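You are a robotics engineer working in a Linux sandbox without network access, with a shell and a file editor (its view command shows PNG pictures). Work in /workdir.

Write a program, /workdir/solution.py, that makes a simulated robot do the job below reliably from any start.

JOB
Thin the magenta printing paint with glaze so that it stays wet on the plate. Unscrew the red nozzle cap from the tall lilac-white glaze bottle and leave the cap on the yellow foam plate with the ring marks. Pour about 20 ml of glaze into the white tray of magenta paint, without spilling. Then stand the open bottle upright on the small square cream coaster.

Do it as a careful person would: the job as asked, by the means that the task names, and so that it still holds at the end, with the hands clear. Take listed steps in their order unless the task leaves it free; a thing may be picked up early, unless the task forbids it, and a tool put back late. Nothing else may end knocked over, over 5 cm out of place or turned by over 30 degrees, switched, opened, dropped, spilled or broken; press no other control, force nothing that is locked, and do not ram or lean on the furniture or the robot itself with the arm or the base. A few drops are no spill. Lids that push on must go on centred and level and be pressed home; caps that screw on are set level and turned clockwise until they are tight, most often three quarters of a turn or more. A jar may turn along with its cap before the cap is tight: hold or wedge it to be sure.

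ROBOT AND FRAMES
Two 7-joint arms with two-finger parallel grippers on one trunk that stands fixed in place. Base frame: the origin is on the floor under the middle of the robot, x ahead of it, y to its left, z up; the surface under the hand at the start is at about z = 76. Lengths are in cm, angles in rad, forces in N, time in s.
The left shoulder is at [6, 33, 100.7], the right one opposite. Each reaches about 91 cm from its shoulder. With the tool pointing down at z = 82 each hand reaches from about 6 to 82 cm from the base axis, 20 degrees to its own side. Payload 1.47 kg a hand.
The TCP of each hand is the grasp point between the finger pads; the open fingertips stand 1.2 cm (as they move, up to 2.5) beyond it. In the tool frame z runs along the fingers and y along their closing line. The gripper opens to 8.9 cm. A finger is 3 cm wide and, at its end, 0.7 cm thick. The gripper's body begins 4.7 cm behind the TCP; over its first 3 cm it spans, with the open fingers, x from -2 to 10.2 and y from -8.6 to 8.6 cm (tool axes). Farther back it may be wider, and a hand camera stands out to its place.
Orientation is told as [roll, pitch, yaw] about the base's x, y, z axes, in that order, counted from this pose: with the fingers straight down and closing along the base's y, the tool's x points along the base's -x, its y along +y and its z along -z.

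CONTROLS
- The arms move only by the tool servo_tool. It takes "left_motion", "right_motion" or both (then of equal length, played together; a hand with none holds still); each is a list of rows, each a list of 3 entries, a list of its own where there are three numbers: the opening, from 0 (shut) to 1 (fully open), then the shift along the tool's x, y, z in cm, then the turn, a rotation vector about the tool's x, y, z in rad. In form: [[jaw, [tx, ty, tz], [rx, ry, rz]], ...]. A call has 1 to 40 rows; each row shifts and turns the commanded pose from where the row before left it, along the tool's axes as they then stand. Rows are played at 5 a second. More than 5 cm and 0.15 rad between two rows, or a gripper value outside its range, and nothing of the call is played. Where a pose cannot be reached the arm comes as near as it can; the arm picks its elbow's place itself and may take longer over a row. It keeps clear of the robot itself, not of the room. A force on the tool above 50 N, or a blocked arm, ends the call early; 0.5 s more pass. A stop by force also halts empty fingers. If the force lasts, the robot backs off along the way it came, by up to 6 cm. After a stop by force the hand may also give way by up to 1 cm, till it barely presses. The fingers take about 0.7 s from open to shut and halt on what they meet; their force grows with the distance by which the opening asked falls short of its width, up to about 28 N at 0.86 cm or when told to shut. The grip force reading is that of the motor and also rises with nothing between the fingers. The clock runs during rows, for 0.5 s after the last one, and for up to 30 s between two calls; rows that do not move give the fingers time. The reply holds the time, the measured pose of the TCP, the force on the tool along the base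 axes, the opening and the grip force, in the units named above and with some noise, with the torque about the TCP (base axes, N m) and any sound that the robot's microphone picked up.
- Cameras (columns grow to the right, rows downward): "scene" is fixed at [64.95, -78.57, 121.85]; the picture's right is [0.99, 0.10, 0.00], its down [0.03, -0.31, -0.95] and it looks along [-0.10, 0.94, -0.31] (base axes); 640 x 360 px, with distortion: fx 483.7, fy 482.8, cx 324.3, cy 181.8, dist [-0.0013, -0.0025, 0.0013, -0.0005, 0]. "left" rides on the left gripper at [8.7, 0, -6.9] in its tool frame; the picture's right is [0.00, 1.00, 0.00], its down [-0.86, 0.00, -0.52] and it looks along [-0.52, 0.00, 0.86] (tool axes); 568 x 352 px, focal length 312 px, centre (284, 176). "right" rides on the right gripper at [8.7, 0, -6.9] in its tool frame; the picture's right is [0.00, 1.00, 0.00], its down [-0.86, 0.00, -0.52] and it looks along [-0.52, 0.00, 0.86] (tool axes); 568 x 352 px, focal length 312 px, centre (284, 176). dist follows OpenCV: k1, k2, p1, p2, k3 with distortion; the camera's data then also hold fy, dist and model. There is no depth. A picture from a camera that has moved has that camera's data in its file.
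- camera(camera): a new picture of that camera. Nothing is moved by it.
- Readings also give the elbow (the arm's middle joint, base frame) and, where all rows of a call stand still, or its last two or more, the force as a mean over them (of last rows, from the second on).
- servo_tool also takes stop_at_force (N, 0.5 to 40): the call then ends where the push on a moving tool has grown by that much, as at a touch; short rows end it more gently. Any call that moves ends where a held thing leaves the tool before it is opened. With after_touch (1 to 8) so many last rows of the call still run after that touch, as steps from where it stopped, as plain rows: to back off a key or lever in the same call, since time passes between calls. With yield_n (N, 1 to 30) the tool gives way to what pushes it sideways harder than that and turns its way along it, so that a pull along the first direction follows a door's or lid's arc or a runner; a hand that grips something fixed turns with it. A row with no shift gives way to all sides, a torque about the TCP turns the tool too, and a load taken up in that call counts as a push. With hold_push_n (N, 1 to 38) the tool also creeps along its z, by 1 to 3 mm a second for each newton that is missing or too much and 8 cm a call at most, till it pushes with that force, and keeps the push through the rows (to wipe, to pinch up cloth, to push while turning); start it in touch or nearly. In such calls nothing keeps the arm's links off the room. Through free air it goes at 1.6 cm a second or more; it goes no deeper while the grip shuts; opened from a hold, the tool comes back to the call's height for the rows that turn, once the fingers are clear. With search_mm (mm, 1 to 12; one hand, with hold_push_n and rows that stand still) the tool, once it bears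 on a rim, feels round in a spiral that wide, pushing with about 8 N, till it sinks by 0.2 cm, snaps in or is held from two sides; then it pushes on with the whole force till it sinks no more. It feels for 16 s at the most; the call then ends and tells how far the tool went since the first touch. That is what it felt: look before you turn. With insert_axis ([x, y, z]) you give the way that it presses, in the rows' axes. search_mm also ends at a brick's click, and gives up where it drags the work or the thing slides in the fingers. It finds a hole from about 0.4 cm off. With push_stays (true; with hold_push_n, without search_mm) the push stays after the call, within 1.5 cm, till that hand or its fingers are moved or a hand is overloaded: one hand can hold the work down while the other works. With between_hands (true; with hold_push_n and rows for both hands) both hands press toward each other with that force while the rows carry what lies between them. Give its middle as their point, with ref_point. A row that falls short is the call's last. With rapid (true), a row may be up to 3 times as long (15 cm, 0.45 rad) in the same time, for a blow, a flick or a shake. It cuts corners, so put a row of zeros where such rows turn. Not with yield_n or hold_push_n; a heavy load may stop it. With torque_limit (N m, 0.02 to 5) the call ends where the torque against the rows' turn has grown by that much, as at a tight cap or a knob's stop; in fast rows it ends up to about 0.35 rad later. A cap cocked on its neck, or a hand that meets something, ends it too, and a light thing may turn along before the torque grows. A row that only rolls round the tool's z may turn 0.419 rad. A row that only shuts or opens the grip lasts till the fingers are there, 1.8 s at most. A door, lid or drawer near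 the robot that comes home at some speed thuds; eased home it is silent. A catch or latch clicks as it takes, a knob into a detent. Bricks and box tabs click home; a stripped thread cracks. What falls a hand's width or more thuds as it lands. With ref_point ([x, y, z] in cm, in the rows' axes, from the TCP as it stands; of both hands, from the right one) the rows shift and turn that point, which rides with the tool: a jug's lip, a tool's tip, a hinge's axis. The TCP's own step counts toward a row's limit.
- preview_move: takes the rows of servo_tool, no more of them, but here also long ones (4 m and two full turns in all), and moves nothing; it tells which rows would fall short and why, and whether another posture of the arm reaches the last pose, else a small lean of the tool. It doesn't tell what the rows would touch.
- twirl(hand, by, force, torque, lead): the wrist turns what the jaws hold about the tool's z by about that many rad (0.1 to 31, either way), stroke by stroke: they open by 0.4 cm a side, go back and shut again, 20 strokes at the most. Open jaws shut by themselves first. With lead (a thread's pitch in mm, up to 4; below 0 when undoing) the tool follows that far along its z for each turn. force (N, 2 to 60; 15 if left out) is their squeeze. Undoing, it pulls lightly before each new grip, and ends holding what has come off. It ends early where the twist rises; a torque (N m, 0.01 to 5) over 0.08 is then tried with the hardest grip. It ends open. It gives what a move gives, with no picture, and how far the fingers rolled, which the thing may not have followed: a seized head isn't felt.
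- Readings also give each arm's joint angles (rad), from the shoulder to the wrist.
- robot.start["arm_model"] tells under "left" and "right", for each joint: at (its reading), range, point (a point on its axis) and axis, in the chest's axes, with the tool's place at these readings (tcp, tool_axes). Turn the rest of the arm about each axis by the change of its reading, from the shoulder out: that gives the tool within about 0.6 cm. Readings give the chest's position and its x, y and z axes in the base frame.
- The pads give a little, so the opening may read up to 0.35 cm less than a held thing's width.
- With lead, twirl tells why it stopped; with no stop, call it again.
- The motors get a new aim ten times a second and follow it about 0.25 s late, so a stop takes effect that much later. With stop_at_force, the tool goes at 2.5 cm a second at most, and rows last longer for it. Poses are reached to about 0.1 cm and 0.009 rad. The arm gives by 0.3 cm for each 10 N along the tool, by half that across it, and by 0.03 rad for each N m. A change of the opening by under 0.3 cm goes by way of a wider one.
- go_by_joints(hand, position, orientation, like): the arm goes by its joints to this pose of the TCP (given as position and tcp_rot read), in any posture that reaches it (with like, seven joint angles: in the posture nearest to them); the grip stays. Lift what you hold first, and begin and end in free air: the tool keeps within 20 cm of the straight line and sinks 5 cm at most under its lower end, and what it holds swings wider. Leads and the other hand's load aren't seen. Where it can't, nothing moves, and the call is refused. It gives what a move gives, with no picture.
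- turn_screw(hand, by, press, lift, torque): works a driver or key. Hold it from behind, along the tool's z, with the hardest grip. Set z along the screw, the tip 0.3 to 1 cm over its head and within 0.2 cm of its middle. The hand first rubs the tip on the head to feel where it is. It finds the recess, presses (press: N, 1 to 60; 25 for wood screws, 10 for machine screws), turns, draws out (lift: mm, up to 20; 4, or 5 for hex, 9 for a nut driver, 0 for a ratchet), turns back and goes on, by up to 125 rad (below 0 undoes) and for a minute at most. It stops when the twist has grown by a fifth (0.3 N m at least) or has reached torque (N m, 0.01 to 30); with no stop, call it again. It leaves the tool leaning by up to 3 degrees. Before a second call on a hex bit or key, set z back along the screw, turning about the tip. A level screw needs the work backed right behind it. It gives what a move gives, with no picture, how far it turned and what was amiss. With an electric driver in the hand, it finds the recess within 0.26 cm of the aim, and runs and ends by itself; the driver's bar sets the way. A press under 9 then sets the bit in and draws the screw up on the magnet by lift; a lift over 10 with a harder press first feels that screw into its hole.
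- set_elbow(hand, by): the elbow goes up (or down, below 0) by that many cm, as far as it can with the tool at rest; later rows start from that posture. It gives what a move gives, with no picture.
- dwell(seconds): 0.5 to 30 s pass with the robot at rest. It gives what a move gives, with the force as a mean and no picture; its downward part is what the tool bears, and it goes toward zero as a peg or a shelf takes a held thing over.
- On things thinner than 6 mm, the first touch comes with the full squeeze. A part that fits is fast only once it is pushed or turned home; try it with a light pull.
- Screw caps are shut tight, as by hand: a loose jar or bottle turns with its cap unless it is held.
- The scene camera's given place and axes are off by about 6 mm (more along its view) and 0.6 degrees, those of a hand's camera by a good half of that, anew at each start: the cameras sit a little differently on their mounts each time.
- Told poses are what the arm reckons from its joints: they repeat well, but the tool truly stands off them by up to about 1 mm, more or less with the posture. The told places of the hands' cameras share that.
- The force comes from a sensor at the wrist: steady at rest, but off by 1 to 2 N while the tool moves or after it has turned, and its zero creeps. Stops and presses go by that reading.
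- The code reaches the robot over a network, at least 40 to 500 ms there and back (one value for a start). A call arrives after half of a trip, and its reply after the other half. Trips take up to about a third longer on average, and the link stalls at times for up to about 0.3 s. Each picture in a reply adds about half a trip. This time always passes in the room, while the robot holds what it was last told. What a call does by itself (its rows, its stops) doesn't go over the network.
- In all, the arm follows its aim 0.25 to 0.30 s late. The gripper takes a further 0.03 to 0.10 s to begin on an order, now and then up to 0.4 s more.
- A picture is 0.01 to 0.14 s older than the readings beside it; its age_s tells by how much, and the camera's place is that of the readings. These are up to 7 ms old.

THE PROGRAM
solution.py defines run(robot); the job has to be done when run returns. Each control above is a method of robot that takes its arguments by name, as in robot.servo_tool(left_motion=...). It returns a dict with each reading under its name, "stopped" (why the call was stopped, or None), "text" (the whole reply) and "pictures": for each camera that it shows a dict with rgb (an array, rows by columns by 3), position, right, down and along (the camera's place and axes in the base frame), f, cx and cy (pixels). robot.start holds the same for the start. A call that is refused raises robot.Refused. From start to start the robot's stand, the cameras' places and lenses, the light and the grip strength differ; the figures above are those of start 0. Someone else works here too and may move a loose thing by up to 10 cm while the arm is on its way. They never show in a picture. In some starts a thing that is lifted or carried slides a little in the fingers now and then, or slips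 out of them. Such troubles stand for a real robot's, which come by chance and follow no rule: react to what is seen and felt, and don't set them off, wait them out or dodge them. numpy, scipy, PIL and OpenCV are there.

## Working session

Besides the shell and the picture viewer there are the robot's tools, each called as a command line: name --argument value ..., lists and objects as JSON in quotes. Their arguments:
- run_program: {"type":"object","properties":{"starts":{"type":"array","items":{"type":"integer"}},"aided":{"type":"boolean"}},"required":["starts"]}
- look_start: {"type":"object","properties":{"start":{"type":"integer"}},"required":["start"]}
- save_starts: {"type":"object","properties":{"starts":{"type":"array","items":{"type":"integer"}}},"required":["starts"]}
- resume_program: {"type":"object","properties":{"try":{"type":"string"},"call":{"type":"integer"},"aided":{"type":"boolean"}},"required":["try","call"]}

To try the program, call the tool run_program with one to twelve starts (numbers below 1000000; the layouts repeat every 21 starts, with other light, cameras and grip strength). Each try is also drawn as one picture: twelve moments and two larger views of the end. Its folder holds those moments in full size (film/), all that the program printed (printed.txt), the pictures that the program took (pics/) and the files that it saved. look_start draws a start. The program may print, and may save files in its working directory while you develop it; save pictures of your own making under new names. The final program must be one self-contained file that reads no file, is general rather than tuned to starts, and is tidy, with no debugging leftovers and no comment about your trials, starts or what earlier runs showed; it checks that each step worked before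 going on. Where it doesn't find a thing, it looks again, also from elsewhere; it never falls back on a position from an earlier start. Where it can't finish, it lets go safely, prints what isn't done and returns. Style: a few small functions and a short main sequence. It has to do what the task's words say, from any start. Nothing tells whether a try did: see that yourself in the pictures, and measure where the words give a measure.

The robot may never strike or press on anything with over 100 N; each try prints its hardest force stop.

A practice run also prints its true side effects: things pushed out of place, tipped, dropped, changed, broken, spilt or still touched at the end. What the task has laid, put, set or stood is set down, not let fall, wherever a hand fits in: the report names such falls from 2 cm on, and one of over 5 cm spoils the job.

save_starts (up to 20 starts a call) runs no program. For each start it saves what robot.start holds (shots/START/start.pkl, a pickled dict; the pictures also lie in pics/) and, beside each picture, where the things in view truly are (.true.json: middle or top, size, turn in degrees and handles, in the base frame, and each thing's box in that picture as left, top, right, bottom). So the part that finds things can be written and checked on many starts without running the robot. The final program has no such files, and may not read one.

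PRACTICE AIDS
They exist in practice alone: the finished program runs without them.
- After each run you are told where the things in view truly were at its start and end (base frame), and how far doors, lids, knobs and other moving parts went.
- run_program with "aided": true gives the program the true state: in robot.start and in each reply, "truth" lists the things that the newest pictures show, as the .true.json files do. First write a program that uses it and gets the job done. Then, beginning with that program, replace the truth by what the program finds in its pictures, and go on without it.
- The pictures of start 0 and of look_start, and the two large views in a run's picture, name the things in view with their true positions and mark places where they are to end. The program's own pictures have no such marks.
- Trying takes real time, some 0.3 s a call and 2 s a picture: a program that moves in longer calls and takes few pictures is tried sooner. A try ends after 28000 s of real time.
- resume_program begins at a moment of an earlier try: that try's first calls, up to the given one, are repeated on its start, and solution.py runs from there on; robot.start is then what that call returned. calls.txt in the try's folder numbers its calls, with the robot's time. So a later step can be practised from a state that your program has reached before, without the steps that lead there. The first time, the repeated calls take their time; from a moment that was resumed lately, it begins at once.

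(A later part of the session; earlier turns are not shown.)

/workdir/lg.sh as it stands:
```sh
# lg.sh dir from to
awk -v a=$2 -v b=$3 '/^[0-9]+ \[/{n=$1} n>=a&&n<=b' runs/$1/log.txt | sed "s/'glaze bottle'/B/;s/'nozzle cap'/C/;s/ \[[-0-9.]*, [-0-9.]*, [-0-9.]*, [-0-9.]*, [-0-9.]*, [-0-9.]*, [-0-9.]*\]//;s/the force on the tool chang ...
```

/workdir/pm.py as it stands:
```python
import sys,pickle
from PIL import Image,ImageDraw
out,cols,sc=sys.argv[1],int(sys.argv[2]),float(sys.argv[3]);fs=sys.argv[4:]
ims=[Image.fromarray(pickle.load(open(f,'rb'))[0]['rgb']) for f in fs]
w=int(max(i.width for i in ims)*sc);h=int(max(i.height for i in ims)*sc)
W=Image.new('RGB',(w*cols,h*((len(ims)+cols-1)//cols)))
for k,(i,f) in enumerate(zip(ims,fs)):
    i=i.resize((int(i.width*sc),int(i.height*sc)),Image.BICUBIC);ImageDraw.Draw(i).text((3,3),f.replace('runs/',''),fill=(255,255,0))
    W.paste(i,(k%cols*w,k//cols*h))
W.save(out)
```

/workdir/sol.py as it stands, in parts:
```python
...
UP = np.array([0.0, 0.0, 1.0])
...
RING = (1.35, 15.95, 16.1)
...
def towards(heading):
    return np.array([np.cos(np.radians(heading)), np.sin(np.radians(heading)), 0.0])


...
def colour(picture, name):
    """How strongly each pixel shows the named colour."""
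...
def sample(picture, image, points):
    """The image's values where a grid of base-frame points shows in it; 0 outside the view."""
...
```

```bash
cd /workdir && python3 pm.py /tmp/a.png 3 1.0 runs/013_start20/{209,211,213,215,219}_right.pkl runs/013_start14/{150,152,215,217}_right.pkl; sh lg.sh 013_start14 140 240 200 | grep -v "find_tray\|glaze_poured" | head -150
```

```text
140 [794] P>tilt right 224.4 [33.26, -12.56, 86.22] [0.1, 0.5, -3.2] 4.55
141 [804] P LOOK left [(B, [30.5, -12.2, 85.9], 83), (C, [61.1, -0.1, 78.2], 0)]
142 [847] P>tilt right 225.7 [33.26, -12.56, 86.34] [-0.1, 0.7, -3.1] 4.55
143 [856] P LOOK left [(B, [30.4, -12.2, 85.9], 83), (C, [61.1, -0.1, 78.2], 0)]
144 [897] P>tilt right 227.1 [33.24, -12.58, 86.24] [-0.2, 0.6, -3.2] 4.55
145 [907] P LOOK left [(B, [30.4, -12.2, 85.8], 82), (C, [61.1, -0.1, 78.2], 0)]
146 [959] P>tilt right 229.2 [33.95, -12.6, 87.48] [-0.2, 0.1, -3.2] 4.55
147 [964] P LOOK left [(B, [31.7, -12.3, 85.8], 55), (C, [61.1, -0.1, 78.2], 0)]
148 [986] P>draw_back>move left 232.7 [44.1, 24.0, 108.08] [-0.5, 2.7, -0.3] 8.88
149 [1016] P>tilt right 235.5 [39.35, -12.6, 89.9] [-0.1, -0.2, -2.9] 4.55
150 [1026] pour_glaze>carry>lift>ring_height LOOK right [(B, [39.4, -12.4, 86.6], 3), (C, [61.1, -0.1, 78.2], 0)]
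      ring_height 17.0 [ 39.31 -12.33  79.55]
151 [1086] pour_glaze>carry>move right 238.6 [45.07, -0.27, 89.47] [-1.0, -4.3, 9.3] 4.55
152 [1089] pour_glaze>carry>lift>ring_height LOOK right [(B, [45.1, 0.0, 86.2], 3), (C, [61.1, -0.1, 78.2], 0)]
      ring_height 13.55 [45.08  0.02 79.92]
153 [1097] pour_glaze>carry>lift>move right 240.2 [44.97, -0.33, 91.33] [-0.2, -0.3, -2.8] 4.55
154 [1100] pour_glaze>carry>lift>ring_height LOOK right [(B, [45.0, -0.1, 88.0], 3), (C, [61.1, -0.1, 78.2], 0)]
      ring_height 16.2 [44.96 -0.06 79.13]
155 [1122] pour_glaze>set_down>lower>move right 243.7 [45.04, -0.28, 88.47] [-0.3, 0.1, 0.0] 4.55 stopped in row 12 (right hand): TOUCH
156 [1133] pour_glaze>grip right 245.2 [45.04, -0.28, 88.46] [0.0, 0.2, -0.1] 5.51
157 [1140] pour_glaze>grip right 246.7 [45.05, -0.28, 88.46] [0.2, 0.1, 0.0] 4.55
WEIGH [[-2.61 -2.69 -2.77 -2.75 -2.71 -2.68 -2.72 -2.78 -2.81 -2.79 -2.81 -2.72 -2.72 -0.49 -2.65 -2.62]
 [-0.2  -0.1  -0.1   0.1  -0.2  -0.1   0.   -0.1  -0.3  -0.1  -0.2  -0.1  -0.2  -0.1  -0.1  -0.1 ]
 [-0.11 -0.07 -0.19 -0.04 -0.18 -0.07 -0.1  -0.21 -0.24 -0.16 -0.18 -0.05 -0.1  -0.04 -0.09 -0.01]]
207 [1429] S>carry>lift>ring_height LOOK right [(B, [45.0, 0.3, 85.1], 0), (C, [61.1, -0.1, 78.2], 0)]
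      ring_height 16.75 [44.96  0.   76.28]
208 [1434] S>carry>lift>move right 346.4 [45.02, -0.3, 91.11] [-0.2, 0.1, -2.5] 4.55
209 [1436] S>carry>lift>ring_height LOOK right [(B, [45.0, 0.4, 87.8], 0), (C, [61.1, -0.1, 78.2], 0)]
      ring_height 16.25 [44.97 -0.01 79.46]
210 [1438] S>carry>move right 347.9 [45.02, -0.29, 91.16] [-0.3, 0.1, -2.5] 4.55
211 [1440] S>carry>lift>ring_height LOOK right [(B, [45.0, 0.4, 87.8], 0), (C, [61.1, -0.1, 78.2], 0)]
      ring_height 16.15 [44.97  0.   79.56]
212 [1442] S>search LOOK left [(B, [45.0, 0.4, 87.8], 0), (C, [61.1, -0.1, 78.2], 0)]
      find_coaster [40.3 10.5 76. ]
213 [1443] S>carry>lift>ring_height LOOK right [(B, [45.0, 0.4, 87.8], 0), (C, [61.1, -0.1, 78.2], 0)]
      ring_height 16.2 [44.97  0.   79.51]
214 [1452] S>carry>move right 351.4 [40.47, 10.29, 91.11] [-0.1, 0.1, -0.2] 4.59
215 [1454] S>carry>lift>ring_height LOOK right [(B, [40.5, 10.6, 86.4], 9), (C, [61.1, -0.1, 78.2], 0)]
      ring_height 15.7 [40.42 10.61 79.46]
216 [1458] S>carry>lift>move right 352.9 [40.48, 10.26, 91.69] [0.0, 0.4, -2.7] 4.59
217 [1460] S>carry>lift>ring_height LOOK right [(B, [40.5, 10.6, 87.0], 9), (C, [61.1, -0.1, 78.2], 0)]
      ring_height 16.3 [40.43 10.56 79.54]
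218 [1468] S>set_down>lower>move right 356.0 [40.5, 10.27, 89.8] [-0.1, -0.2, -0.5] 4.59 stopped in row 10 (right hand): TOUCH
219 [1471] S>set_down>lower>move right 357.5 [40.5, 10.28, 89.8] [-0.3, 0.0, 0.3] 4.59 stopped in row 4 (right hand): TOUCH
220 [1473] S>set_down>lower>move right 358.9 [40.5, 10.27, 89.8] [-0.1, 0.2, 0.4] 4.59 stopped in row 4 (right hand): TOUCH
221 [1474] let_go>clear_left>move left 360.1 [44.11, 23.96, 108.07] [-0.6, 2.7, 0.0] 8.88
222 [1476] let_go>clear_left>draw_back>move left 361.3 [43.99, 23.98, 107.98] [-0.7, 2.6, 0.3] 8.88
223 [1477] let_go>bring_back>carry>lift>ring_height LOOK right [(B, [40.5, 10.6, 85.1], 9), (C, [61.1, -0.1, 78.2], 0)]
      ring_height 16.2 [40.45 10.62 77.75]
224 [1481] let_go>bring_back>carry>lift>move right 362.9 [40.4, 10.19, 91.57] [0.0, 0.2, -2.8] 4.59
225 [1483] let_go>bring_back>carry>lift>ring_height LOOK right [(B, [40.4, 10.5, 86.9], 9), (C, [61.1, -0.1, 78.2], 0)]
      ring_height 16.25 [40.35 10.48 79.52]
226 [1492] let_go>bring_back>carry>move right 365.8 [45.11, -0.24, 91.44] [0.0, -0.2, -2.8] 4.59
227 [1494] let_go>bring_back>carry>lift>ring_height LOOK right [(B, [45.1, 0.1, 86.8], 9), (C, [61.1, -0.1, 78.2], 0)]
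      ring_height 18.2 [45.06  0.05 79.44]
228 [1500] let_go>put_down>lower>move right 368.1 [45.1, -0.28, 91.0] [-0.6, 0.0, -1.9] 4.59 stopped in row 6 (right hand): TOUCH
229 [1505] let_go>put_down>lower>move right 369.6 [45.1, -0.25, 91.0] [-0.8, -0.1, -0.3] 4.59 stopped in row 4 (right hand): TOUCH
230 [1510] let_go>put_down>lower>move right 371.2 [45.05, -0.23, 90.97] [-0.7, 0.0, -0.5] 4.55 stopped in row 4 (right hand): TOUCH
231 [1521] let_go>put_down>release>grip right 373.1 [45.11, -0.24, 90.97] [0.1, 0.0, 0.1] 8.88
232 [1527] let_go>put_down>release>move right 375.1 [46.8, -10.11, 96.0] [0.2, 0.0, 0.2] 8.88
```

View /tmp/a.png

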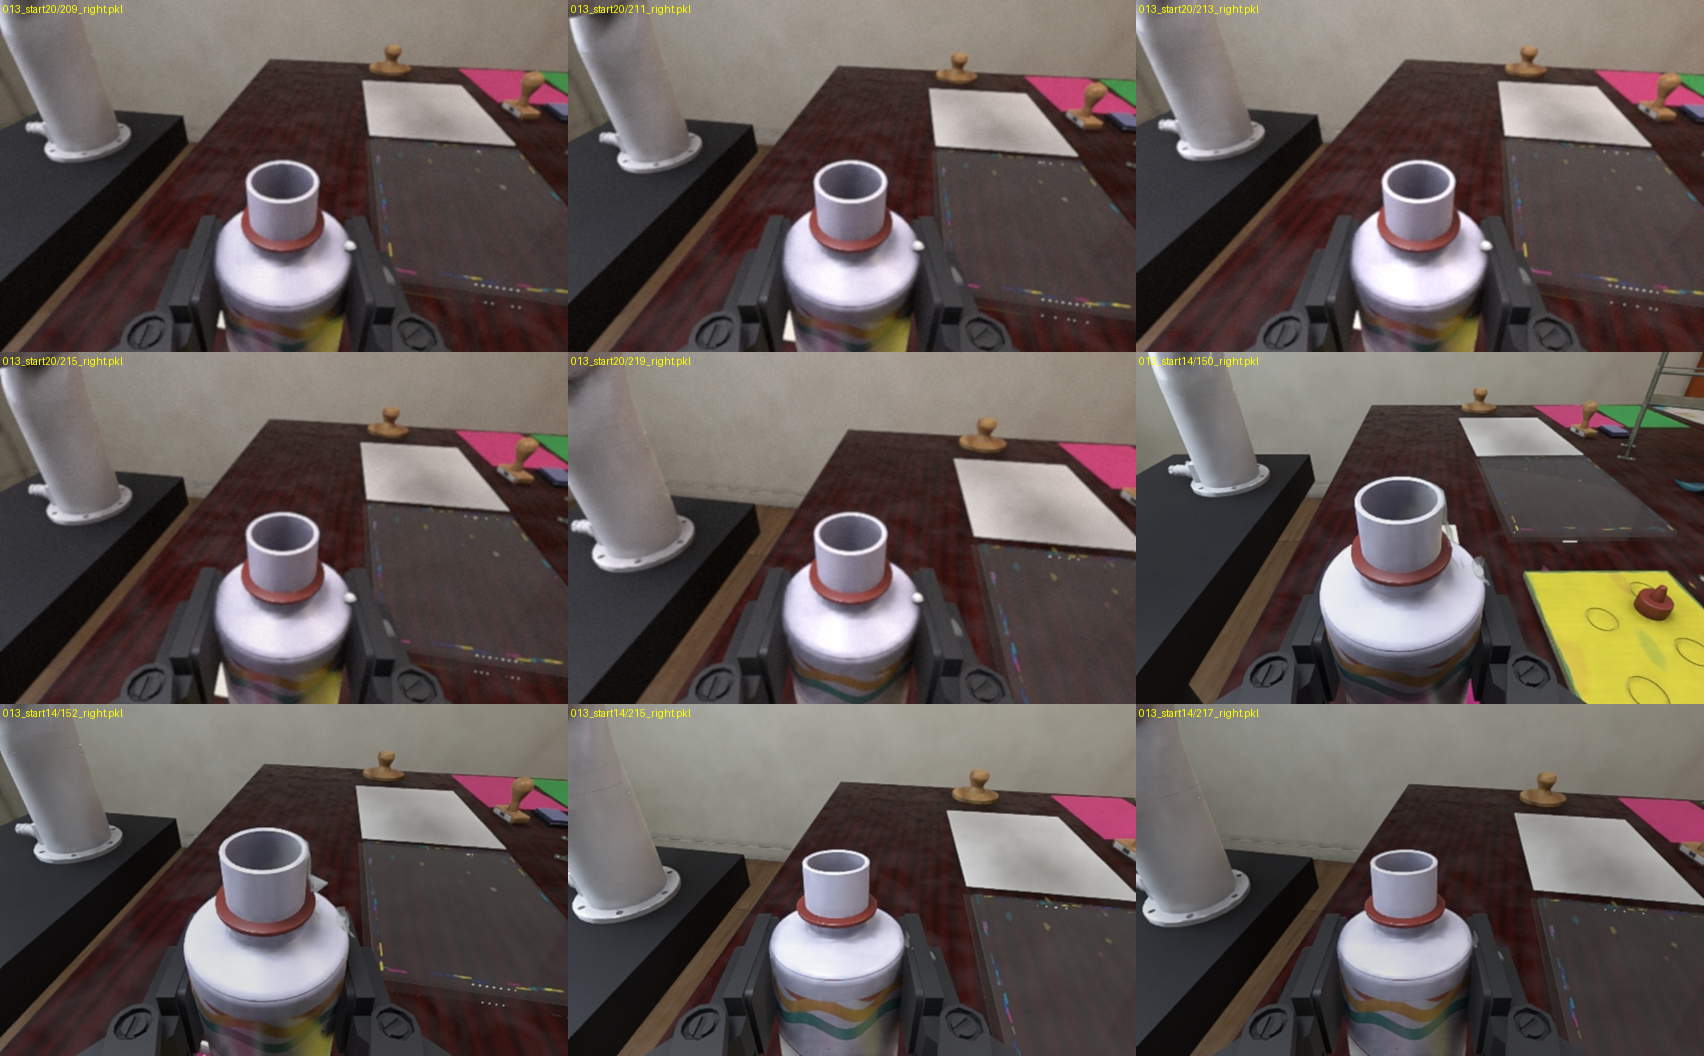

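```bash
cd /workdir && cat > t6.py <<'EOF'
import glob,pickle,numpy as np,sys
np.set_printoptions(precision=2,suppress=True)
def tool(p):
    # tool frame from camera data
    y=np.array(p['right']); d=np.array(p['down']); a=np.array(p['along'])
    x=-0.856*d-0.517*a; z=-0.517*d+0.856*a
    A=np.stack([x,y,z],1); return np.array(p['position'])-A@[8.7,0,-6.9],A
if __name__=='__main__':
  for d in sorted(glob.glob(sys.argv[1])):
    last=None;out=[]
    for f in sorted(glob.glob(d+'/*.pkl')):
        p,t,who=pickle.load(open(f,'rb'))
        if 'ring' not in who or not t: continue
        b=[x for x in t if 'bottle' in x['name']]
        if not b: continue
        P,A=tool(p); c=np.array(b[0]['centre'])-P
        cur=np.array([c[2],c[:2]@A[:2,2],b[0]['tilt']])
        if last is not None and 'take' not in who and 'reseat' not in who and (abs(cur-last)>[.25,.25,1.5]).any(): out.append(f"{f[-13:]} {who[:22]} {last}->{cur}")
        last=cur
    print(d); [print('   ',o) for o in out]
EOF
python3 t6.py 'runs/01[123]_*'; python3 - <<'EOF'
import pickle
p,t,w=pickle.load(open('/workdir/runs/013_start14/215_right.pkl','rb'))
for x in t: print(x)
EOF
```

```text
runs/011_start3
runs/012_start1
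runs/012_start10
    025_right.pkl fetch_bottle>carry>lif [-3.44  0.55  1.  ]->[-3.99  0.48  1.  ]
runs/012_start11
runs/012_start2
runs/012_start6
    /020_left.pkl fetch_bottle>carry>lif [-3.26  1.74  0.  ]->[-6.43  2.23  1.  ]
    /022_left.pkl fetch_bottle>carry>lif [-6.43  2.23  1.  ]->[-8.87  2.01  1.  ]
runs/012_start7
runs/012_start8
runs/012_start9
runs/013_start10
    110_right.pkl pour_glaze>pour_glaze> [-1.84  0.09  0.  ]->[-1.81  0.5   0.  ]
    150_right.pkl pour_glaze>carry>lift> [-1.77  0.58  0.  ]->[-2.07  0.54  0.  ]
    207_right.pkl stand_on_coaster>carry [-2.03  0.49  1.  ]->[-2.02  1.1   0.  ]
runs/013_start12
    203_right.pkl stand_on_coaster>carry [-1.87  0.59  0.  ]->[-1.83  1.06  0.  ]
runs/013_start13
    110_right.pkl pour_glaze>pour_glaze> [-1.92  0.21  0.  ]->[-1.92  0.64  0.  ]
    207_right.pkl stand_on_coaster>carry [-1.9   0.66  0.  ]->[-1.97  1.2   0.  ]
runs/013_start14
    150_right.pkl pour_glaze>carry>lift> [-1.79  0.5   0.  ]->[-3.3   0.26  3.  ]
    207_right.pkl stand_on_coaster>carry [-3.32  0.18  3.  ]->[-3.39  0.58  0.  ]
    215_right.pkl stand_on_coaster>carry [-3.38  0.65  0.  ]->[-4.68  0.31  9.  ]
runs/013_start15
    150_right.pkl pour_glaze>carry>lift> [-1.78  0.68  0.  ]->[-2.29  0.61  1.  ]
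    154_right.pkl pour_glaze>carry>lift> [-2.23  0.69  1.  ]->[-2.8  0.6  2. ]
    209_right.pkl stand_on_coaster>carry [-2.74  0.62  2.  ]->[-2.81  1.48  0.  ]
runs/013_start16
    203_right.pkl stand_on_coaster>carry [-1.88  0.64  0.  ]->[-1.94  1.13  0.  ]
runs/013_start17
    205_right.pkl stand_on_coaster>carry [-1.74  0.34  0.  ]->[-1.78  0.97  0.  ]
runs/013_start18
    207_right.pkl stand_on_coaster>carry [-1.89  0.43  0.  ]->[-1.89  1.04  0.  ]
runs/013_start19
    110_right.pkl pour_glaze>pour_glaze> [-1.78  0.32  1.  ]->[-1.75  0.71  0.  ]
    201_right.pkl stand_on_coaster>carry [-1.79  0.71  0.  ]->[-1.76  1.14  0.  ]
runs/013_start20
    148_right.pkl pour_glaze>carry>lift> [-1.87  0.34  0.  ]->[-2.36  0.34  1.  ]
    207_right.pkl stand_on_coaster>carry [-2.39  0.31  1.  ]->[-2.42  0.9   0.  ]
    209_right.pkl stand_on_coaster>carry [-2.42  0.9   0.  ]->[-4.96  1.18  0.  ]
    225_right.pkl let_go>bring_back>carr [-4.96  1.15  0.  ]->[-5.55  1.1   1.  ]
runs/013_start6
runs/013_start7
    019_right.pkl fetch_bottle>carry>lif [-2.42  0.87  0.  ]->[-5.88  1.32  6.  ]
    123_right.pkl pour_glaze>pour_glaze> [-1.91  0.33  1.  ]->[-1.91  0.74  0.  ]
    129_right.pkl pour_glaze>pour_glaze> [-1.88  0.75  0.  ]->[-2.16  0.8   1.  ]
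    216_right.pkl stand_on_coaster>carry [-2.17  0.69  1.  ]->[-2.25  1.29  0.  ]
    218_right.pkl stand_on_coaster>carry [-2.25  1.29  0.  ]->[-2.69  1.24  1.  ]
{'name': 'glaze bottle', 'centre': [40.5, 10.6, 86.4], 'size': [4.8, 4.8, 17.4], 'yaw': -34.0, 'tilt': 9, 'foot_top_z': [77.3, 95.5]}
{'name': 'paint tray', 'centre': [43.0, -4.1, 77.0], 'size': [14.5, 9.0, 2.0], 'yaw': -93.0, 'tilt': 0, 'foot_top_z': [76.0, 78.0]}
{'name': 'blank pulpboard coaster', 'centre': [40.0, 10.0, 76.1], 'size': [9.5, 9.5, 0.3], 'yaw': -90.0, 'tilt': 0, 'foot_top_z': [76.0, 76.3]}
{'name': 'nozzle cap', 'centre': [61.1, -0.1, 78.2], 'size': [2.7, 2.7, 3.0], 'yaw': 151.0, 'tilt': 0, 'foot_top_z': [76.7, 79.7]}
{'name': 'craft foam plate', 'centre': [58.6, -6.2, 76.3], 'size': [22.9, 15.2, 0.7], 'yaw': -90.0, 'tilt': 0, 'foot_top_z': [76.0, 76.7]}
{'name': 'gel printing plate', 'centre': [61.7, 24.5, 76.6], 'size': [27.0, 21.6, 1.2], 'yaw': -90.0, 'tilt': 0, 'foot_top_z': [76.0, 77.2]}
{'name': 'paint tray', 'centre': [55.5, -28.5, 77.0], 'size': [14.5, 9.0, 2.0], 'yaw': -88.0, 'tilt': 0, 'foot_top_z': [76.0, 78.0]}
```

View /workdir/start0/pics/000_scene.png

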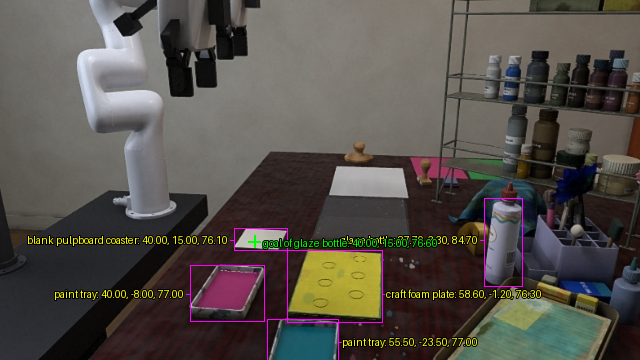

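```bash
cd /workdir && cat > t7.py <<'EOF'
import glob,pickle,numpy as np,sys,cv2
from sol import *
from t6 import tool
np.set_printoptions(precision=2,suppress=True,linewidth=200)
def ring(p,P,B):
    # B: bottle axes (ahead, across, up) in base
    ahead,up=np.meshgrid(np.arange(-1.5,3.5,.05),np.arange(-1,7.5,.05))
    C=np.stack([ahead,0*up,up],-1)
    red,white=colour(p,'reddish'),colour(p,'whitish')
    fit=0
    angs=range(90,271,15)
    for a in angs:
        out=towards(a)
        fit=fit+sample(p,red,P+(C+(RING[0]-.12)*out)@B.T)*sample(p,white,P+(C+(RING[0]+.15)*out-.1*UP)@B.T)
    fit=cv2.GaussianBlur(fit/len(angs),(0,0),1.5)
    k=fit.argmax(); c=C.reshape(-1,3)[k]
    second=fit[np.linalg.norm(C-c,axis=-1)>1.5].max()
    return c,fit.max(),second
for d in sorted(glob.glob(sys.argv[1])):
    print(d); last=None
    for f in sorted(glob.glob(d+'/*.pkl')):
        p,t,who=pickle.load(open(f,'rb'))
        if 'ring' not in who or not t: continue
        b=[x for x in t if 'bottle' in x['name']]
        P,A=tool(p); c=np.array(b[0]['centre'])-P
        ah=A[:,2]*[1,1,0]; ah/=np.linalg.norm(ah); B=np.stack([ah,np.cross(UP,ah),UP],1)
        r,q,s=ring(p,P,B)
        cur=np.r_[r,c[2]]
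        if last is None or abs(cur-last).max()>.12 or q<.6:
            print('  ',f[-13:],'ring',r[[0,2]],'fit %.2f 2nd %.2f'%(q,s),'err',np.array([r[0]-c@ah,r[2]-c[2]-7.2]),'tilt',b[0]['tilt'])
        last=cur
EOF
time python3 t7.py 'runs/01[123]_*'
```

```text
runs/011_start3
runs/012_start1
   013_right.pkl ring [0.7  3.95] fit 0.97 2nd 0.72 err [0.49 0.11] tilt 0
   021_right.pkl ring [0.45 4.75] fit 0.81 2nd 0.75 err [0.28 0.87] tilt 0
   023_right.pkl ring [0.45 5.  ] fit 0.77 2nd 0.71 err [0.35 1.09] tilt 0
   035_right.pkl ring [0.9  5.15] fit 0.80 2nd 0.72 err [ 1.02 -0.21] tilt 0
   059_right.pkl ring [0.4 5.5] fit 0.79 2nd 0.68 err [0.51 0.1 ] tilt 0
   064_right.pkl ring [-0.1   5.85] fit 0.83 2nd 0.77 err [-0.02  0.47] tilt 0
   066_right.pkl ring [0.5 5.4] fit 0.80 2nd 0.71 err [0.62 0.07] tilt 0
   070_right.pkl ring [0.2  5.65] fit 0.92 2nd 0.74 err [0.39 0.35] tilt 0
runs/012_start10
   013_right.pkl ring [0.65 3.65] fit 0.77 2nd 0.68 err [ 0.01 -0.17] tilt 0
   019_right.pkl ring [1. 3.] fit 0.71 2nd 0.66 err [ 0.44 -0.82] tilt 0
   021_right.pkl ring [0.65 3.8 ] fit 0.85 2nd 0.69 err [0.   0.04] tilt 0
   023_right.pkl ring [0.65 4.1 ] fit 0.66 2nd 0.60 err [0.07 0.34] tilt 1
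   025_right.pkl ring [0.35 4.5 ] fit 0.67 2nd 0.52 err [-0.15  1.29] tilt 1
   039_right.pkl ring [1.3 5.2] fit 0.69 2nd 0.64 err [ 0.34 -0.21] tilt 0
   059_right.pkl ring [1.45 5.1 ] fit 0.70 2nd 0.62 err [ 0.49 -0.32] tilt 0
   063_right.pkl ring [1.4  5.15] fit 0.77 2nd 0.61 err [ 0.37 -0.24] tilt 0
   068_right.pkl ring [1.25 5.25] fit 0.66 2nd 0.62 err [ 0.27 -0.19] tilt 0
   070_right.pkl ring [1.55 5.05] fit 0.66 2nd 0.60 err [ 0.55 -0.4 ] tilt 0
   072_right.pkl ring [1.2 5.3] fit 0.76 2nd 0.64 err [ 0.15 -0.12] tilt 0
runs/012_start11
   013_right.pkl ring [2.45 1.15] fit 0.59 2nd 0.58 err [ 1.94 -2.71] tilt 0
   015_right.pkl ring [2.6 0.9] fit 0.59 2nd 0.58 err [ 2.1  -2.96] tilt 0
   017_right.pkl ring [2.6 0.9] fit 0.59 2nd 0.56 err [ 2.09 -3.  ] tilt 1
   019_right.pkl ring [2.55 1.  ] fit 0.58 2nd 0.58 err [ 2.1  -2.87] tilt 1
   021_right.pkl ring [-0.25  5.8 ] fit 0.59 2nd 0.57 err [-0.7   1.99] tilt 0
   023_right.pkl ring [2.45 1.2 ] fit 0.62 2nd 0.59 err [ 1.94 -2.59] tilt 1
   025_right.pkl ring [1.9 2.1] fit 0.65 2nd 0.63 err [ 1.41 -1.7 ] tilt 0
   037_right.pkl ring [3.45 3.9 ] fit 0.61 2nd 0.54 err [ 3.12 -1.46] tilt 1
   057_right.pkl ring [3.45 3.85] fit 0.60 2nd 0.53 err [ 3.12 -1.53] tilt 0
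   059_right.pkl ring [-1.4  6.8] fit 0.65 2nd 0.59 err [-1.78  1.46] tilt 0
   063_right.pkl ring [3.45 3.85] fit 0.59 2nd 0.58 err [ 3.11 -1.51] tilt 0
   064_right.pkl ring [3.45 3.85] fit 0.59 2nd 0.57 err [ 3.12 -1.51] tilt 0
   066_right.pkl ring [-1.2  6.7] fit 0.64 2nd 0.59 err [-1.51  1.37] tilt 0
   068_right.pkl ring [-1.5   6.85] fit 0.64 2nd 0.59 err [-1.8   1.48] tilt 0
   070_right.pkl ring [-1.35  6.8 ] fit 0.65 2nd 0.59 err [-1.63  1.41] tilt 0
   072_right.pkl ring [3.45 3.85] fit 0.60 2nd 0.57 err [ 3.15 -1.51] tilt 0
runs/012_start2
   013_right.pkl ring [0.9 3.7] fit 0.94 2nd 0.69 err [ 0.12 -0.08] tilt 1
   037_right.pkl ring [1.4  5.05] fit 0.74 2nd 0.59 err [ 0.53 -0.24] tilt 0
   059_right.pkl ring [0.9 5.4] fit 0.74 2nd 0.66 err [-0.    0.11] tilt 0
   061_right.pkl ring [1.65 4.9 ] fit 0.71 2nd 0.61 err [ 0.79 -0.4 ] tilt 0
   063_right.pkl ring [0.9 5.4] fit 0.79 2nd 0.67 err [0.04 0.07] tilt 0
   066_right.pkl ring [1.  5.3] fit 0.76 2nd 0.64 err [ 0.1  -0.03] tilt 0
   072_right.pkl ring [1.15 5.25] fit 0.84 2nd 0.64 err [0.26 0.01] tilt 0
runs/012_start6
   /016_left.pkl ring [-0.5   6.25] fit 0.56 2nd 0.52 err [-2.31  2.31] tilt 0
   /018_left.pkl ring [-0.5   6.25] fit 0.56 2nd 0.52 err [-2.31  2.31] tilt 0
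   /020_left.pkl ring [0.05 3.6 ] fit 0.56 2nd 0.46 err [-2.27  2.83] tilt 1
   /022_left.pkl ring [0.1 0.6] fit 0.47 2nd 0.40 err [-1.99  2.27] tilt 1
   /034_left.pkl ring [-0.55  6.4 ] fit 0.55 2nd 0.52 err [-2.27  2.4 ] tilt 1
   /035_left.pkl ring [-0.55  6.4 ] fit 0.55 2nd 0.52 err [-2.27  2.4 ] tilt 1
   /037_left.pkl ring [-0.55  6.4 ] fit 0.55 2nd 0.52 err [-2.28  2.31] tilt 1
   /039_left.pkl ring [2.45 1.35] fit 0.51 2nd 0.50 err [ 0.68 -2.68] tilt 0
   /041_left.pkl ring [2.85 0.6 ] fit 0.52 2nd 0.49 err [ 1.12 -3.41] tilt 0
   /043_left.pkl ring [-0.2   5.55] fit 0.51 2nd 0.49 err [-2.    1.69] tilt 0
   057_right.pkl ring [2.85 4.1 ] fit 0.66 2nd 0.62 err [ 2.18 -1.31] tilt 0
   077_right.pkl ring [-1.5  6.8] fit 0.63 2nd 0.63 err [-2.16  1.39] tilt 0
   079_right.pkl ring [-1.25  6.7 ] fit 0.68 2nd 0.62 err [-1.95  1.31] tilt 0
   081_right.pkl ring [2.05 4.35] fit 0.66 2nd 0.59 err [ 1.49 -0.99] tilt 0
   084_right.pkl ring [-1.05  6.45] fit 0.64 2nd 0.64 err [-1.63  1.09] tilt 0
   086_right.pkl ring [-1.5   6.75] fit 0.65 2nd 0.64 err [-2.11  1.38] tilt 0
   088_right.pkl ring [2.05 4.35] fit 0.65 2nd 0.64 err [ 1.43 -1.02] tilt 0
runs/012_start7
   013_right.pkl ring [2.2 1.3] fit 0.61 2nd 0.60 err [ 1.4  -2.53] tilt 1
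   017_right.pkl ring [2.3 1.1] fit 0.61 2nd 0.59 err [ 1.5  -2.75] tilt 1
   019_right.pkl ring [1.95 1.2 ] fit 0.64 2nd 0.61 err [ 1.25 -2.64] tilt 1
   021_right.pkl ring [2.05 1.  ] fit 0.63 2nd 0.62 err [ 1.37 -2.84] tilt 1
   023_right.pkl ring [2.4 0.4] fit 0.68 2nd 0.68 err [ 1.66 -3.41] tilt 1
   025_right.pkl ring [1.3  2.65] fit 0.75 2nd 0.70 err [ 0.66 -1.14] tilt 0
   037_right.pkl ring [3.45 3.45] fit 0.68 2nd 0.61 err [ 2.77 -1.91] tilt 1
runs/012_start8
   013_right.pkl ring [0.8  3.95] fit 0.98 2nd 0.75 err [0.35 0.07] tilt 0
   023_right.pkl ring [1.   3.65] fit 0.93 2nd 0.65 err [ 0.6  -0.26] tilt 0
   037_right.pkl ring [1.55 5.  ] fit 0.79 2nd 0.63 err [ 1.06 -0.4 ] tilt 0
   061_right.pkl ring [1.   5.35] fit 0.81 2nd 0.68 err [ 0.5  -0.04] tilt 0
   064_right.pkl ring [1.55 5.  ] fit 0.79 2nd 0.65 err [ 1.04 -0.35] tilt 0
   068_right.pkl ring [1.3 5.2] fit 0.86 2nd 0.66 err [ 0.88 -0.16] tilt 0
runs/012_start9
   013_right.pkl ring [2.3  1.35] fit 0.68 2nd 0.66 err [ 0.87 -2.43] tilt 0
   017_right.pkl ring [2.05 1.8 ] fit 0.68 2nd 0.66 err [ 0.64 -1.98] tilt 0
   019_right.pkl ring [2.3  1.35] fit 0.69 2nd 0.67 err [ 0.96 -2.47] tilt 0
   021_right.pkl ring [ 3.45 -0.5 ] fit 0.67 2nd 0.65 err [ 2.07 -4.33] tilt 0
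   023_right.pkl ring [2.25 1.55] fit 0.70 2nd 0.64 err [ 0.85 -2.32] tilt 0
   035_right.pkl ring [3.45 3.4 ] fit 0.68 2nd 0.66 err [ 1.99 -1.95] tilt 0
   055_right.pkl ring [2.55 3.95] fit 0.69 2nd 0.61 err [ 1.08 -1.4 ] tilt 0
   059_right.pkl ring [2.8 3.8] fit 0.68 2nd 0.63 err [ 1.38 -1.52] tilt 0
   061_right.pkl ring [0.05 5.7 ] fit 0.71 2nd 0.66 err [-1.37  0.33] tilt 0
   064_right.pkl ring [2.55 3.95] fit 0.69 2nd 0.65 err [ 1.08 -1.34] tilt 0
   070_right.pkl ring [1.85 4.45] fit 0.73 2nd 0.65 err [ 0.46 -0.86] tilt 0
runs/013_start10
   013_right.pkl ring [0.3 4.8] fit 0.92 2nd 0.69 err [-0.01 -0.02] tilt 0
   037_right.pkl ring [1.  5.1] fit 0.74 2nd 0.65 err [ 0.43 -0.28] tilt 0
   045_right.pkl ring [0.5 5.1] fit 0.77 2nd 0.63 err [ 0.41 -0.26] tilt 0
   110_right.pkl ring [0.8 5.2] fit 0.74 2nd 0.65 err [ 0.3  -0.19] tilt 0
   114_right.pkl ring [0.6  5.35] fit 0.78 2nd 0.66 err [ 0.02 -0.08] tilt 0
   150_right.pkl ring [0.65 5.  ] fit 0.73 2nd 0.68 err [ 0.11 -0.13] tilt 0
   154_right.pkl ring [0.75 4.9 ] fit 0.84 2nd 0.64 err [ 0.26 -0.27] tilt 1
   207_right.pkl ring [1.3 5. ] fit 0.73 2nd 0.68 err [ 0.2  -0.18] tilt 0
   209_right.pkl ring [1.45 4.9 ] fit 0.74 2nd 0.65 err [ 0.38 -0.24] tilt 0
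   215_right.pkl ring [0.6 5.5] fit 0.69 2nd 0.66 err [-0.47  0.35] tilt 0
runs/013_start12
   013_right.pkl ring [0.2 4.9] fit 0.97 2nd 0.69 err [ 0.13 -0.08] tilt 0
   037_right.pkl ring [1.35 4.9 ] fit 0.79 2nd 0.64 err [ 0.64 -0.43] tilt 0
   045_right.pkl ring [0.95 4.95] fit 0.80 2nd 0.64 err [ 0.49 -0.38] tilt 0
   110_right.pkl ring [1.1  4.95] fit 0.80 2nd 0.66 err [ 0.55 -0.38] tilt 0
   150_right.pkl ring [1.3 4.8] fit 0.80 2nd 0.72 err [ 0.71 -0.53] tilt 0
   203_right.pkl ring [2.   4.75] fit 0.75 2nd 0.63 err [ 0.93 -0.62] tilt 0
   205_right.pkl ring [1.85 4.85] fit 0.74 2nd 0.63 err [ 0.82 -0.54] tilt 0
   211_right.pkl ring [1.05 5.35] fit 0.82 2nd 0.73 err [-0.   -0.03] tilt 0
runs/013_start13
   013_right.pkl ring [0.75 4.55] fit 0.91 2nd 0.72 err [ 0.59 -0.29] tilt 0
   037_right.pkl ring [1.  4.9] fit 0.77 2nd 0.67 err [ 0.83 -0.43] tilt 0
   110_right.pkl ring [1.45 4.85] fit 0.76 2nd 0.68 err [ 0.81 -0.43] tilt 0
   150_right.pkl ring [1.35 4.9 ] fit 0.86 2nd 0.69 err [ 0.74 -0.35] tilt 0
   154_right.pkl ring [1.25 4.95] fit 0.80 2nd 0.70 err [ 0.59 -0.35] tilt 0
   207_right.pkl ring [2.3  4.65] fit 0.71 2nd 0.58 err [ 1.09 -0.58] tilt 0
   209_right.pkl ring [2.15 4.75] fit 0.72 2nd 0.67 err [ 0.98 -0.51] tilt 0
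   211_right.pkl ring [2.3  4.65] fit 0.72 2nd 0.57 err [ 1.11 -0.59] tilt 0
   213_right.pkl ring [2.15 4.75] fit 0.71 2nd 0.67 err [ 0.96 -0.49] tilt 0
   215_right.pkl ring [1.45 5.2 ] fit 0.76 2nd 0.69 err [0.26 0.02] tilt 0
runs/013_start14
   013_right.pkl ring [-0.8   6.15] fit 0.40 2nd 0.29 err [-0.97  1.39] tilt 0
   015_right.pkl ring [-0.85  6.2 ] fit 0.40 2nd 0.29 err [-1.02  1.44] tilt 0
   017_right.pkl ring [-0.9  6.3] fit 0.42 2nd 0.30 err [-0.97  1.56] tilt 0
   019_right.pkl ring [-0.75  6.1 ] fit 0.39 2nd 0.37 err [-0.84  1.41] tilt 0
   021_right.pkl ring [-1.25  6.85] fit 0.52 2nd 0.35 err [-1.27  2.1 ] tilt 1
   023_right.pkl ring [-0.75  6.15] fit 0.39 2nd 0.37 err [-0.74  1.42] tilt 1
   025_right.pkl ring [-1.05  6.5 ] fit 0.59 2nd 0.33 err [-1.06  1.77] tilt 1
   037_right.pkl ring [-1.5  7.1] fit 0.46 2nd 0.31 err [-1.64  1.77] tilt 0
   045_right.pkl ring [-1.25  7.05] fit 0.45 2nd 0.34 err [-1.55  1.72] tilt 0
   110_right.pkl ring [-1.5   6.85] fit 0.49 2nd 0.30 err [-1.99  1.51] tilt 0
   112_right.pkl ring [-1.3  6.7] fit 0.59 2nd 0.28 err [-1.72  1.38] tilt 0
   114_right.pkl ring [-1.1  6.6] fit 0.57 2nd 0.28 err [-1.57  1.24] tilt 0
   116_right.pkl ring [-0.55  6.25] fit 0.50 2nd 0.28 err [-1.05  0.84] tilt 0
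   150_right.pkl ring [0.8  6.35] fit 0.43 2nd 0.35 err [0.54 2.45] tilt 3
   152_right.pkl ring [-1.5  5.5] fit 0.49 2nd 0.39 err [-1.74  1.58] tilt 3
   154_right.pkl ring [-1.5   5.45] fit 0.55 2nd 0.31 err [-1.68  1.57] tilt 3
   207_right.pkl ring [-1.5   5.95] fit 0.49 2nd 0.35 err [-2.08  2.14] tilt 0
   209_right.pkl ring [-1.5  5.9] fit 0.57 2nd 0.35 err [-2.15  2.08] tilt 0
   211_right.pkl ring [-1.5   5.95] fit 0.56 2nd 0.27 err [-2.15  2.13] tilt 0
   213_right.pkl ring [-1.5   5.95] fit 0.55 2nd 0.26 err [-2.15  2.13] tilt 0
   215_right.pkl ring [-0.7  4.9] fit 0.38 2nd 0.33 err [-1.01  2.38] tilt 9
   217_right.pkl ring [-0.7  4.9] fit 0.38 2nd 0.29 err [-1.02  2.39] tilt 9
   223_right.pkl ring [-0.65  4.85] fit 0.38 2nd 0.27 err [-0.94  2.39] tilt 9
   225_right.pkl ring [-0.7  4.9] fit 0.38 2nd 0.30 err [-0.96  2.38] tilt 9
   227_right.pkl ring [-1.5   5.75] fit 0.58 2nd 0.36 err [-1.79  3.23] tilt 9
runs/013_start15
   013_right.pkl ring [2.15 3.2 ] fit 0.66 2nd 0.65 err [ 1.4  -1.63] tilt 1
   017_right.pkl ring [1.65 3.75] fit 0.67 2nd 0.65 err [ 0.94 -1.13] tilt 0
   019_right.pkl ring [1.95 3.45] fit 0.67 2nd 0.64 err [ 1.23 -1.44] tilt 1
   021_right.pkl ring [1.7 3.7] fit 0.67 2nd 0.65 err [ 1.   -1.09] tilt 1
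   023_right.pkl ring [1.5 3.9] fit 0.70 2nd 0.65 err [ 0.82 -0.96] tilt 0
   037_right.pkl ring [1.8 4.6] fit 0.68 2nd 0.64 err [ 0.87 -0.77] tilt 0
   045_right.pkl ring [2.5  3.85] fit 0.66 2nd 0.57 err [ 1.99 -1.47] tilt 0
   110_right.pkl ring [2.1  4.25] fit 0.67 2nd 0.61 err [ 1.42 -1.12] tilt 0
   112_right.pkl ring [2.4  4.05] fit 0.67 2nd 0.62 err [ 1.7  -1.28] tilt 0
   114_right.pkl ring [2.2 4.2] fit 0.67 2nd 0.62 err [ 1.54 -1.22] tilt 0
   116_right.pkl ring [1.5  4.65] fit 0.72 2nd 0.68 err [ 0.82 -0.77] tilt 0
   150_right.pkl ring [1.3 4.2] fit 0.72 2nd 0.66 err [ 0.68 -0.71] tilt 1
   152_right.pkl ring [2.   3.65] fit 0.66 2nd 0.59 err [ 1.31 -1.32] tilt 1
   154_right.pkl ring [0.85 3.8 ] fit 0.75 2nd 0.69 err [ 0.25 -0.6 ] tilt 2
   209_right.pkl ring [3.45 2.85] fit 0.69 2nd 0.68 err [ 1.96 -1.54] tilt 0
   211_right.pkl ring [2.2 3.7] fit 0.70 2nd 0.69 err [ 0.75 -0.71] tilt 0
   217_right.pkl ring [3.45 2.85] fit 0.68 2nd 0.68 err [ 2.   -1.53] tilt 1
runs/013_start16
   013_right.pkl ring [1.75 3.6 ] fit 0.60 2nd 0.59 err [ 1.2  -1.25] tilt 1
   015_right.pkl ring [1.75 3.6 ] fit 0.60 2nd 0.58 err [ 1.2  -1.25] tilt 1
   017_right.pkl ring [1.8  3.55] fit 0.60 2nd 0.54 err [ 1.28 -1.29] tilt 1
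   019_right.pkl ring [1.65 3.7 ] fit 0.62 2nd 0.60 err [ 1.11 -1.13] tilt 1
   021_right.pkl ring [1.45 3.9 ] fit 0.62 2nd 0.58 err [ 0.9  -0.91] tilt 1
   037_right.pkl ring [2.55 4.5 ] fit 0.62 2nd 0.52 err [ 1.62 -0.88] tilt 0
   045_right.pkl ring [1.6  4.65] fit 0.64 2nd 0.55 err [ 1.18 -0.7 ] tilt 0
   112_right.pkl ring [2.05 4.45] fit 0.61 2nd 0.53 err [ 1.49 -0.81] tilt 0
   114_right.pkl ring [-1.45  6.8 ] fit 0.61 2nd 0.61 err [-2.03  1.56] tilt 0
   146_right.pkl ring [-1.5   6.75] fit 0.64 2nd 0.61 err [-2.08  1.38] tilt 0
   150_right.pkl ring [2.2  4.35] fit 0.61 2nd 0.51 err [ 1.55 -0.97] tilt 0
   203_right.pkl ring [3.45 3.95] fit 0.59 2nd 0.55 err [ 2.32 -1.31] tilt 0
   205_right.pkl ring [2.75 4.35] fit 0.59 2nd 0.57 err [ 1.61 -0.91] tilt 0
   207_right.pkl ring [2.75 4.35] fit 0.60 2nd 0.57 err [ 1.7  -0.93] tilt 0
   209_right.pkl ring [3.05 4.15] fit 0.60 2nd 0.57 err [ 2.   -1.13] tilt 0
   211_right.pkl ring [2.75 4.35] fit 0.59 2nd 0.55 err [ 1.7  -0.95] tilt 0
runs/013_start17
   013_right.pkl ring [1.45 4.  ] fit 0.67 2nd 0.66 err [ 0.62 -0.86] tilt 0
   015_right.pkl ring [1.25 4.25] fit 0.67 2nd 0.66 err [ 0.42 -0.61] tilt 0
   017_right.pkl ring [1.4 4.1] fit 0.67 2nd 0.64 err [ 0.57 -0.76] tilt 0
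   019_right.pkl ring [1.25 4.25] fit 0.67 2nd 0.62 err [ 0.45 -0.63] tilt 0
   021_right.pkl ring [0.55 5.05] fit 0.71 2nd 0.68 err [-0.32  0.17] tilt 0
   023_right.pkl ring [0.9 4.6] fit 0.74 2nd 0.67 err [ 0.04 -0.28] tilt 0
   025_right.pkl ring [1.4 4.1] fit 0.65 2nd 0.63 err [ 0.58 -0.8 ] tilt 0
   037_right.pkl ring [2.45 4.2 ] fit 0.64 2nd 0.60 err [ 1.65 -1.23] tilt 0
   045_right.pkl ring [0.7 4.9] fit 0.68 2nd 0.61 err [ 0.51 -0.52] tilt 0
   110_right.pkl ring [1.45 4.5 ] fit 0.66 2nd 0.60 err [ 1.14 -0.94] tilt 0
   112_right.pkl ring [1.65 4.35] fit 0.66 2nd 0.63 err [ 1.33 -1.12] tilt 0
   114_right.pkl ring [1.5  4.45] fit 0.66 2nd 0.65 err [ 1.17 -0.92] tilt 0
   148_right.pkl ring [0.4  5.25] fit 0.72 2nd 0.68 err [ 0.12 -0.2 ] tilt 0
   150_right.pkl ring [1.4 4.5] fit 0.68 2nd 0.65 err [ 1.02 -0.9 ] tilt 0
   205_right.pkl ring [2.75 4.15] fit 0.64 2nd 0.61 err [ 1.77 -1.27] tilt 0
   207_right.pkl ring [1.6 4.9] fit 0.65 2nd 0.63 err [ 0.58 -0.46] tilt 0
   209_right.pkl ring [2.15 4.55] fit 0.65 2nd 0.62 err [ 1.1  -0.91] tilt 0
   211_right.pkl ring [2.75 4.15] fit 0.64 2nd 0.58 err [ 1.7  -1.31] tilt 0
runs/013_start18
   013_right.pkl ring [0.7  4.65] fit 0.94 2nd 0.69 err [ 0.34 -0.2 ] tilt 0
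   037_right.pkl ring [0.9  5.05] fit 0.73 2nd 0.67 err [ 0.65 -0.3 ] tilt 0
   110_right.pkl ring [1.05 5.05] fit 0.73 2nd 0.67 err [ 0.65 -0.3 ] tilt 0
   114_right.pkl ring [2.25 4.25] fit 0.67 2nd 0.65 err [ 1.81 -1.1 ] tilt 0
   150_right.pkl ring [0.95 5.15] fit 0.75 2nd 0.69 err [ 0.55 -0.16] tilt 0
   152_right.pkl ring [1.8  4.55] fit 0.68 2nd 0.61 err [ 1.3  -0.83] tilt 0
   154_right.pkl ring [1.2  4.95] fit 0.77 2nd 0.67 err [ 0.77 -0.36] tilt 0
   207_right.pkl ring [1.7 5. ] fit 0.73 2nd 0.68 err [ 0.66 -0.31] tilt 0
   213_right.pkl ring [2.05 4.75] fit 0.70 2nd 0.65 err [ 1.03 -0.56] tilt 0
   215_right.pkl ring [1.55 5.1 ] fit 0.72 2nd 0.66 err [ 0.5 -0.2] tilt 0
runs/013_start19
   013_right.pkl ring [0.   5.35] fit 0.66 2nd 0.66 err [-0.38  0.52] tilt 0
   017_right.pkl ring [1.3 3.8] fit 0.66 2nd 0.65 err [ 0.94 -1.  ] tilt 0
   019_right.pkl ring [0.05 5.25] fit 0.66 2nd 0.65 err [-0.34  0.31] tilt 0
   021_right.pkl ring [1.4 3.7] fit 0.65 2nd 0.64 err [ 0.97 -1.27] tilt 0
   023_right.pkl ring [1.65 3.4 ] fit 0.64 2nd 0.63 err [ 1.25 -1.62] tilt 0
   025_right.pkl ring [1.4 3.7] fit 0.63 2nd 0.61 err [ 1.03 -1.24] tilt 0
   037_right.pkl ring [2.55 4.1 ] fit 0.63 2nd 0.55 err [ 1.91 -1.36] tilt 0
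   045_right.pkl ring [0.6 5.2] fit 0.71 2nd 0.69 err [ 0.28 -0.22] tilt 1
   110_right.pkl ring [2.45 4.2 ] fit 0.63 2nd 0.59 err [ 1.74 -1.25] tilt 0
   112_right.pkl ring [2.6 4.1] fit 0.62 2nd 0.57 err [ 1.91 -1.32] tilt 0
   146_right.pkl ring [-1.3  6.7] fit 0.65 2nd 0.62 err [-2.    1.31] tilt 0
   148_right.pkl ring [2.7  4.05] fit 0.61 2nd 0.55 err [ 1.99 -1.36] tilt 0
   201_right.pkl ring [3.45 4.  ] fit 0.62 2nd 0.56 err [ 2.31 -1.44] tilt 0
   209_right.pkl ring [1.3  5.25] fit 0.62 2nd 0.62 err [ 0.15 -0.16] tilt 0
runs/013_start20
   013_right.pkl ring [0.5 4.6] fit 0.95 2nd 0.73 err [ 0.22 -0.11] tilt 0
   037_right.pkl ring [1.15 4.85] fit 0.84 2nd 0.64 err [ 0.49 -0.45] tilt 0
   045_right.pkl ring [0.75 4.85] fit 0.86 2nd 0.65 err [ 0.44 -0.43] tilt 0
   148_right.pkl ring [0.4  4.55] fit 0.94 2nd 0.70 err [ 0.06 -0.29] tilt 1
   207_right.pkl ring [1.35 4.4 ] fit 0.88 2nd 0.69 err [ 0.45 -0.38] tilt 0
   209_right.pkl ring [1.45 1.9 ] fit 0.96 2nd 0.79 err [ 0.27 -0.34] tilt 0
   225_right.pkl ring [1.1 1.4] fit 0.97 2nd 0.83 err [-0.   -0.25] tilt 1
runs/013_start6
   /016_left.pkl ring [3.45 2.45] fit 0.57 2nd 0.51 err [ 1.67 -2.55] tilt 0
   /018_left.pkl ring [3.45 2.45] fit 0.57 2nd 0.51 err [ 1.62 -2.56] tilt 0
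   /020_left.pkl ring [3.45 2.5 ] fit 0.56 2nd 0.54 err [ 1.67 -2.5 ] tilt 0
   /022_left.pkl ring [3.45 2.5 ] fit 0.55 2nd 0.54 err [ 1.71 -2.5 ] tilt 1
   /024_left.pkl ring [3.45 2.5 ] fit 0.54 2nd 0.48 err [ 1.64 -2.54] tilt 0
   /026_left.pkl ring [-0.75  6.55] fit 0.55 2nd 0.54 err [-2.56  1.52] tilt 0
   040_right.pkl ring [2.25 3.9 ] fit 0.65 2nd 0.61 err [ 2.1  -1.46] tilt 0
   048_right.pkl ring [1.85 4.25] fit 0.67 2nd 0.60 err [ 1.59 -1.12] tilt 0
runs/013_start7
   013_right.pkl ring [2.55 2.9 ] fit 0.62 2nd 0.62 err [ 1.68 -1.87] tilt 0
   015_right.pkl ring [2.4 3.1] fit 0.62 2nd 0.61 err [ 1.53 -1.67] tilt 0
   017_right.pkl ring [2.75 2.7 ] fit 0.62 2nd 0.58 err [ 1.86 -2.08] tilt 0
   019_right.pkl ring [-1.   4.7] fit 0.54 2nd 0.48 err [-2.33  3.38] tilt 6
   031_right.pkl ring [2.6  2.75] fit 0.62 2nd 0.57 err [ 1.82 -2.07] tilt 0
   034_right.pkl ring [2.4  2.95] fit 0.62 2nd 0.59 err [ 1.55 -1.9 ] tilt 0
   036_right.pkl ring [2.6  2.75] fit 0.62 2nd 0.58 err [ 1.79 -2.08] tilt 1
   038_right.pkl ring [0.05 5.55] fit 0.66 2nd 0.63 err [-0.73  0.75] tilt 0
   050_right.pkl ring [2.45 3.55] fit 0.65 2nd 0.65 err [ 2.2  -1.73] tilt 1
   058_right.pkl ring [2.9 3.4] fit 0.66 2nd 0.62 err [ 2.57 -1.89] tilt 1
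   123_right.pkl ring [2.85 3.75] fit 0.65 2nd 0.63 err [ 2.11 -1.54] tilt 0
   125_right.pkl ring [-0.6  6.1] fit 0.65 2nd 0.65 err [-1.37  0.84] tilt 0
   129_right.pkl ring [2.5 3.5] fit 0.64 2nd 0.56 err [ 1.7  -1.54] tilt 1
   159_right.pkl ring [2.3  3.65] fit 0.64 2nd 0.56 err [ 1.5  -1.36] tilt 1
   161_right.pkl ring [-0.75  5.9 ] fit 0.66 2nd 0.65 err [-1.52  0.88] tilt 1
   163_right.pkl ring [-0.45  5.75] fit 0.68 2nd 0.63 err [-1.14  0.72] tilt 1
   216_right.pkl ring [3.45 3.4 ] fit 0.66 2nd 0.59 err [ 2.16 -1.55] tilt 0
   218_right.pkl ring [3.45 2.55] fit 0.66 2nd 0.64 err [ 2.21 -1.96] tilt 1
real	0m9.258s
user	0m8.229s
sys	0m1.084s
```

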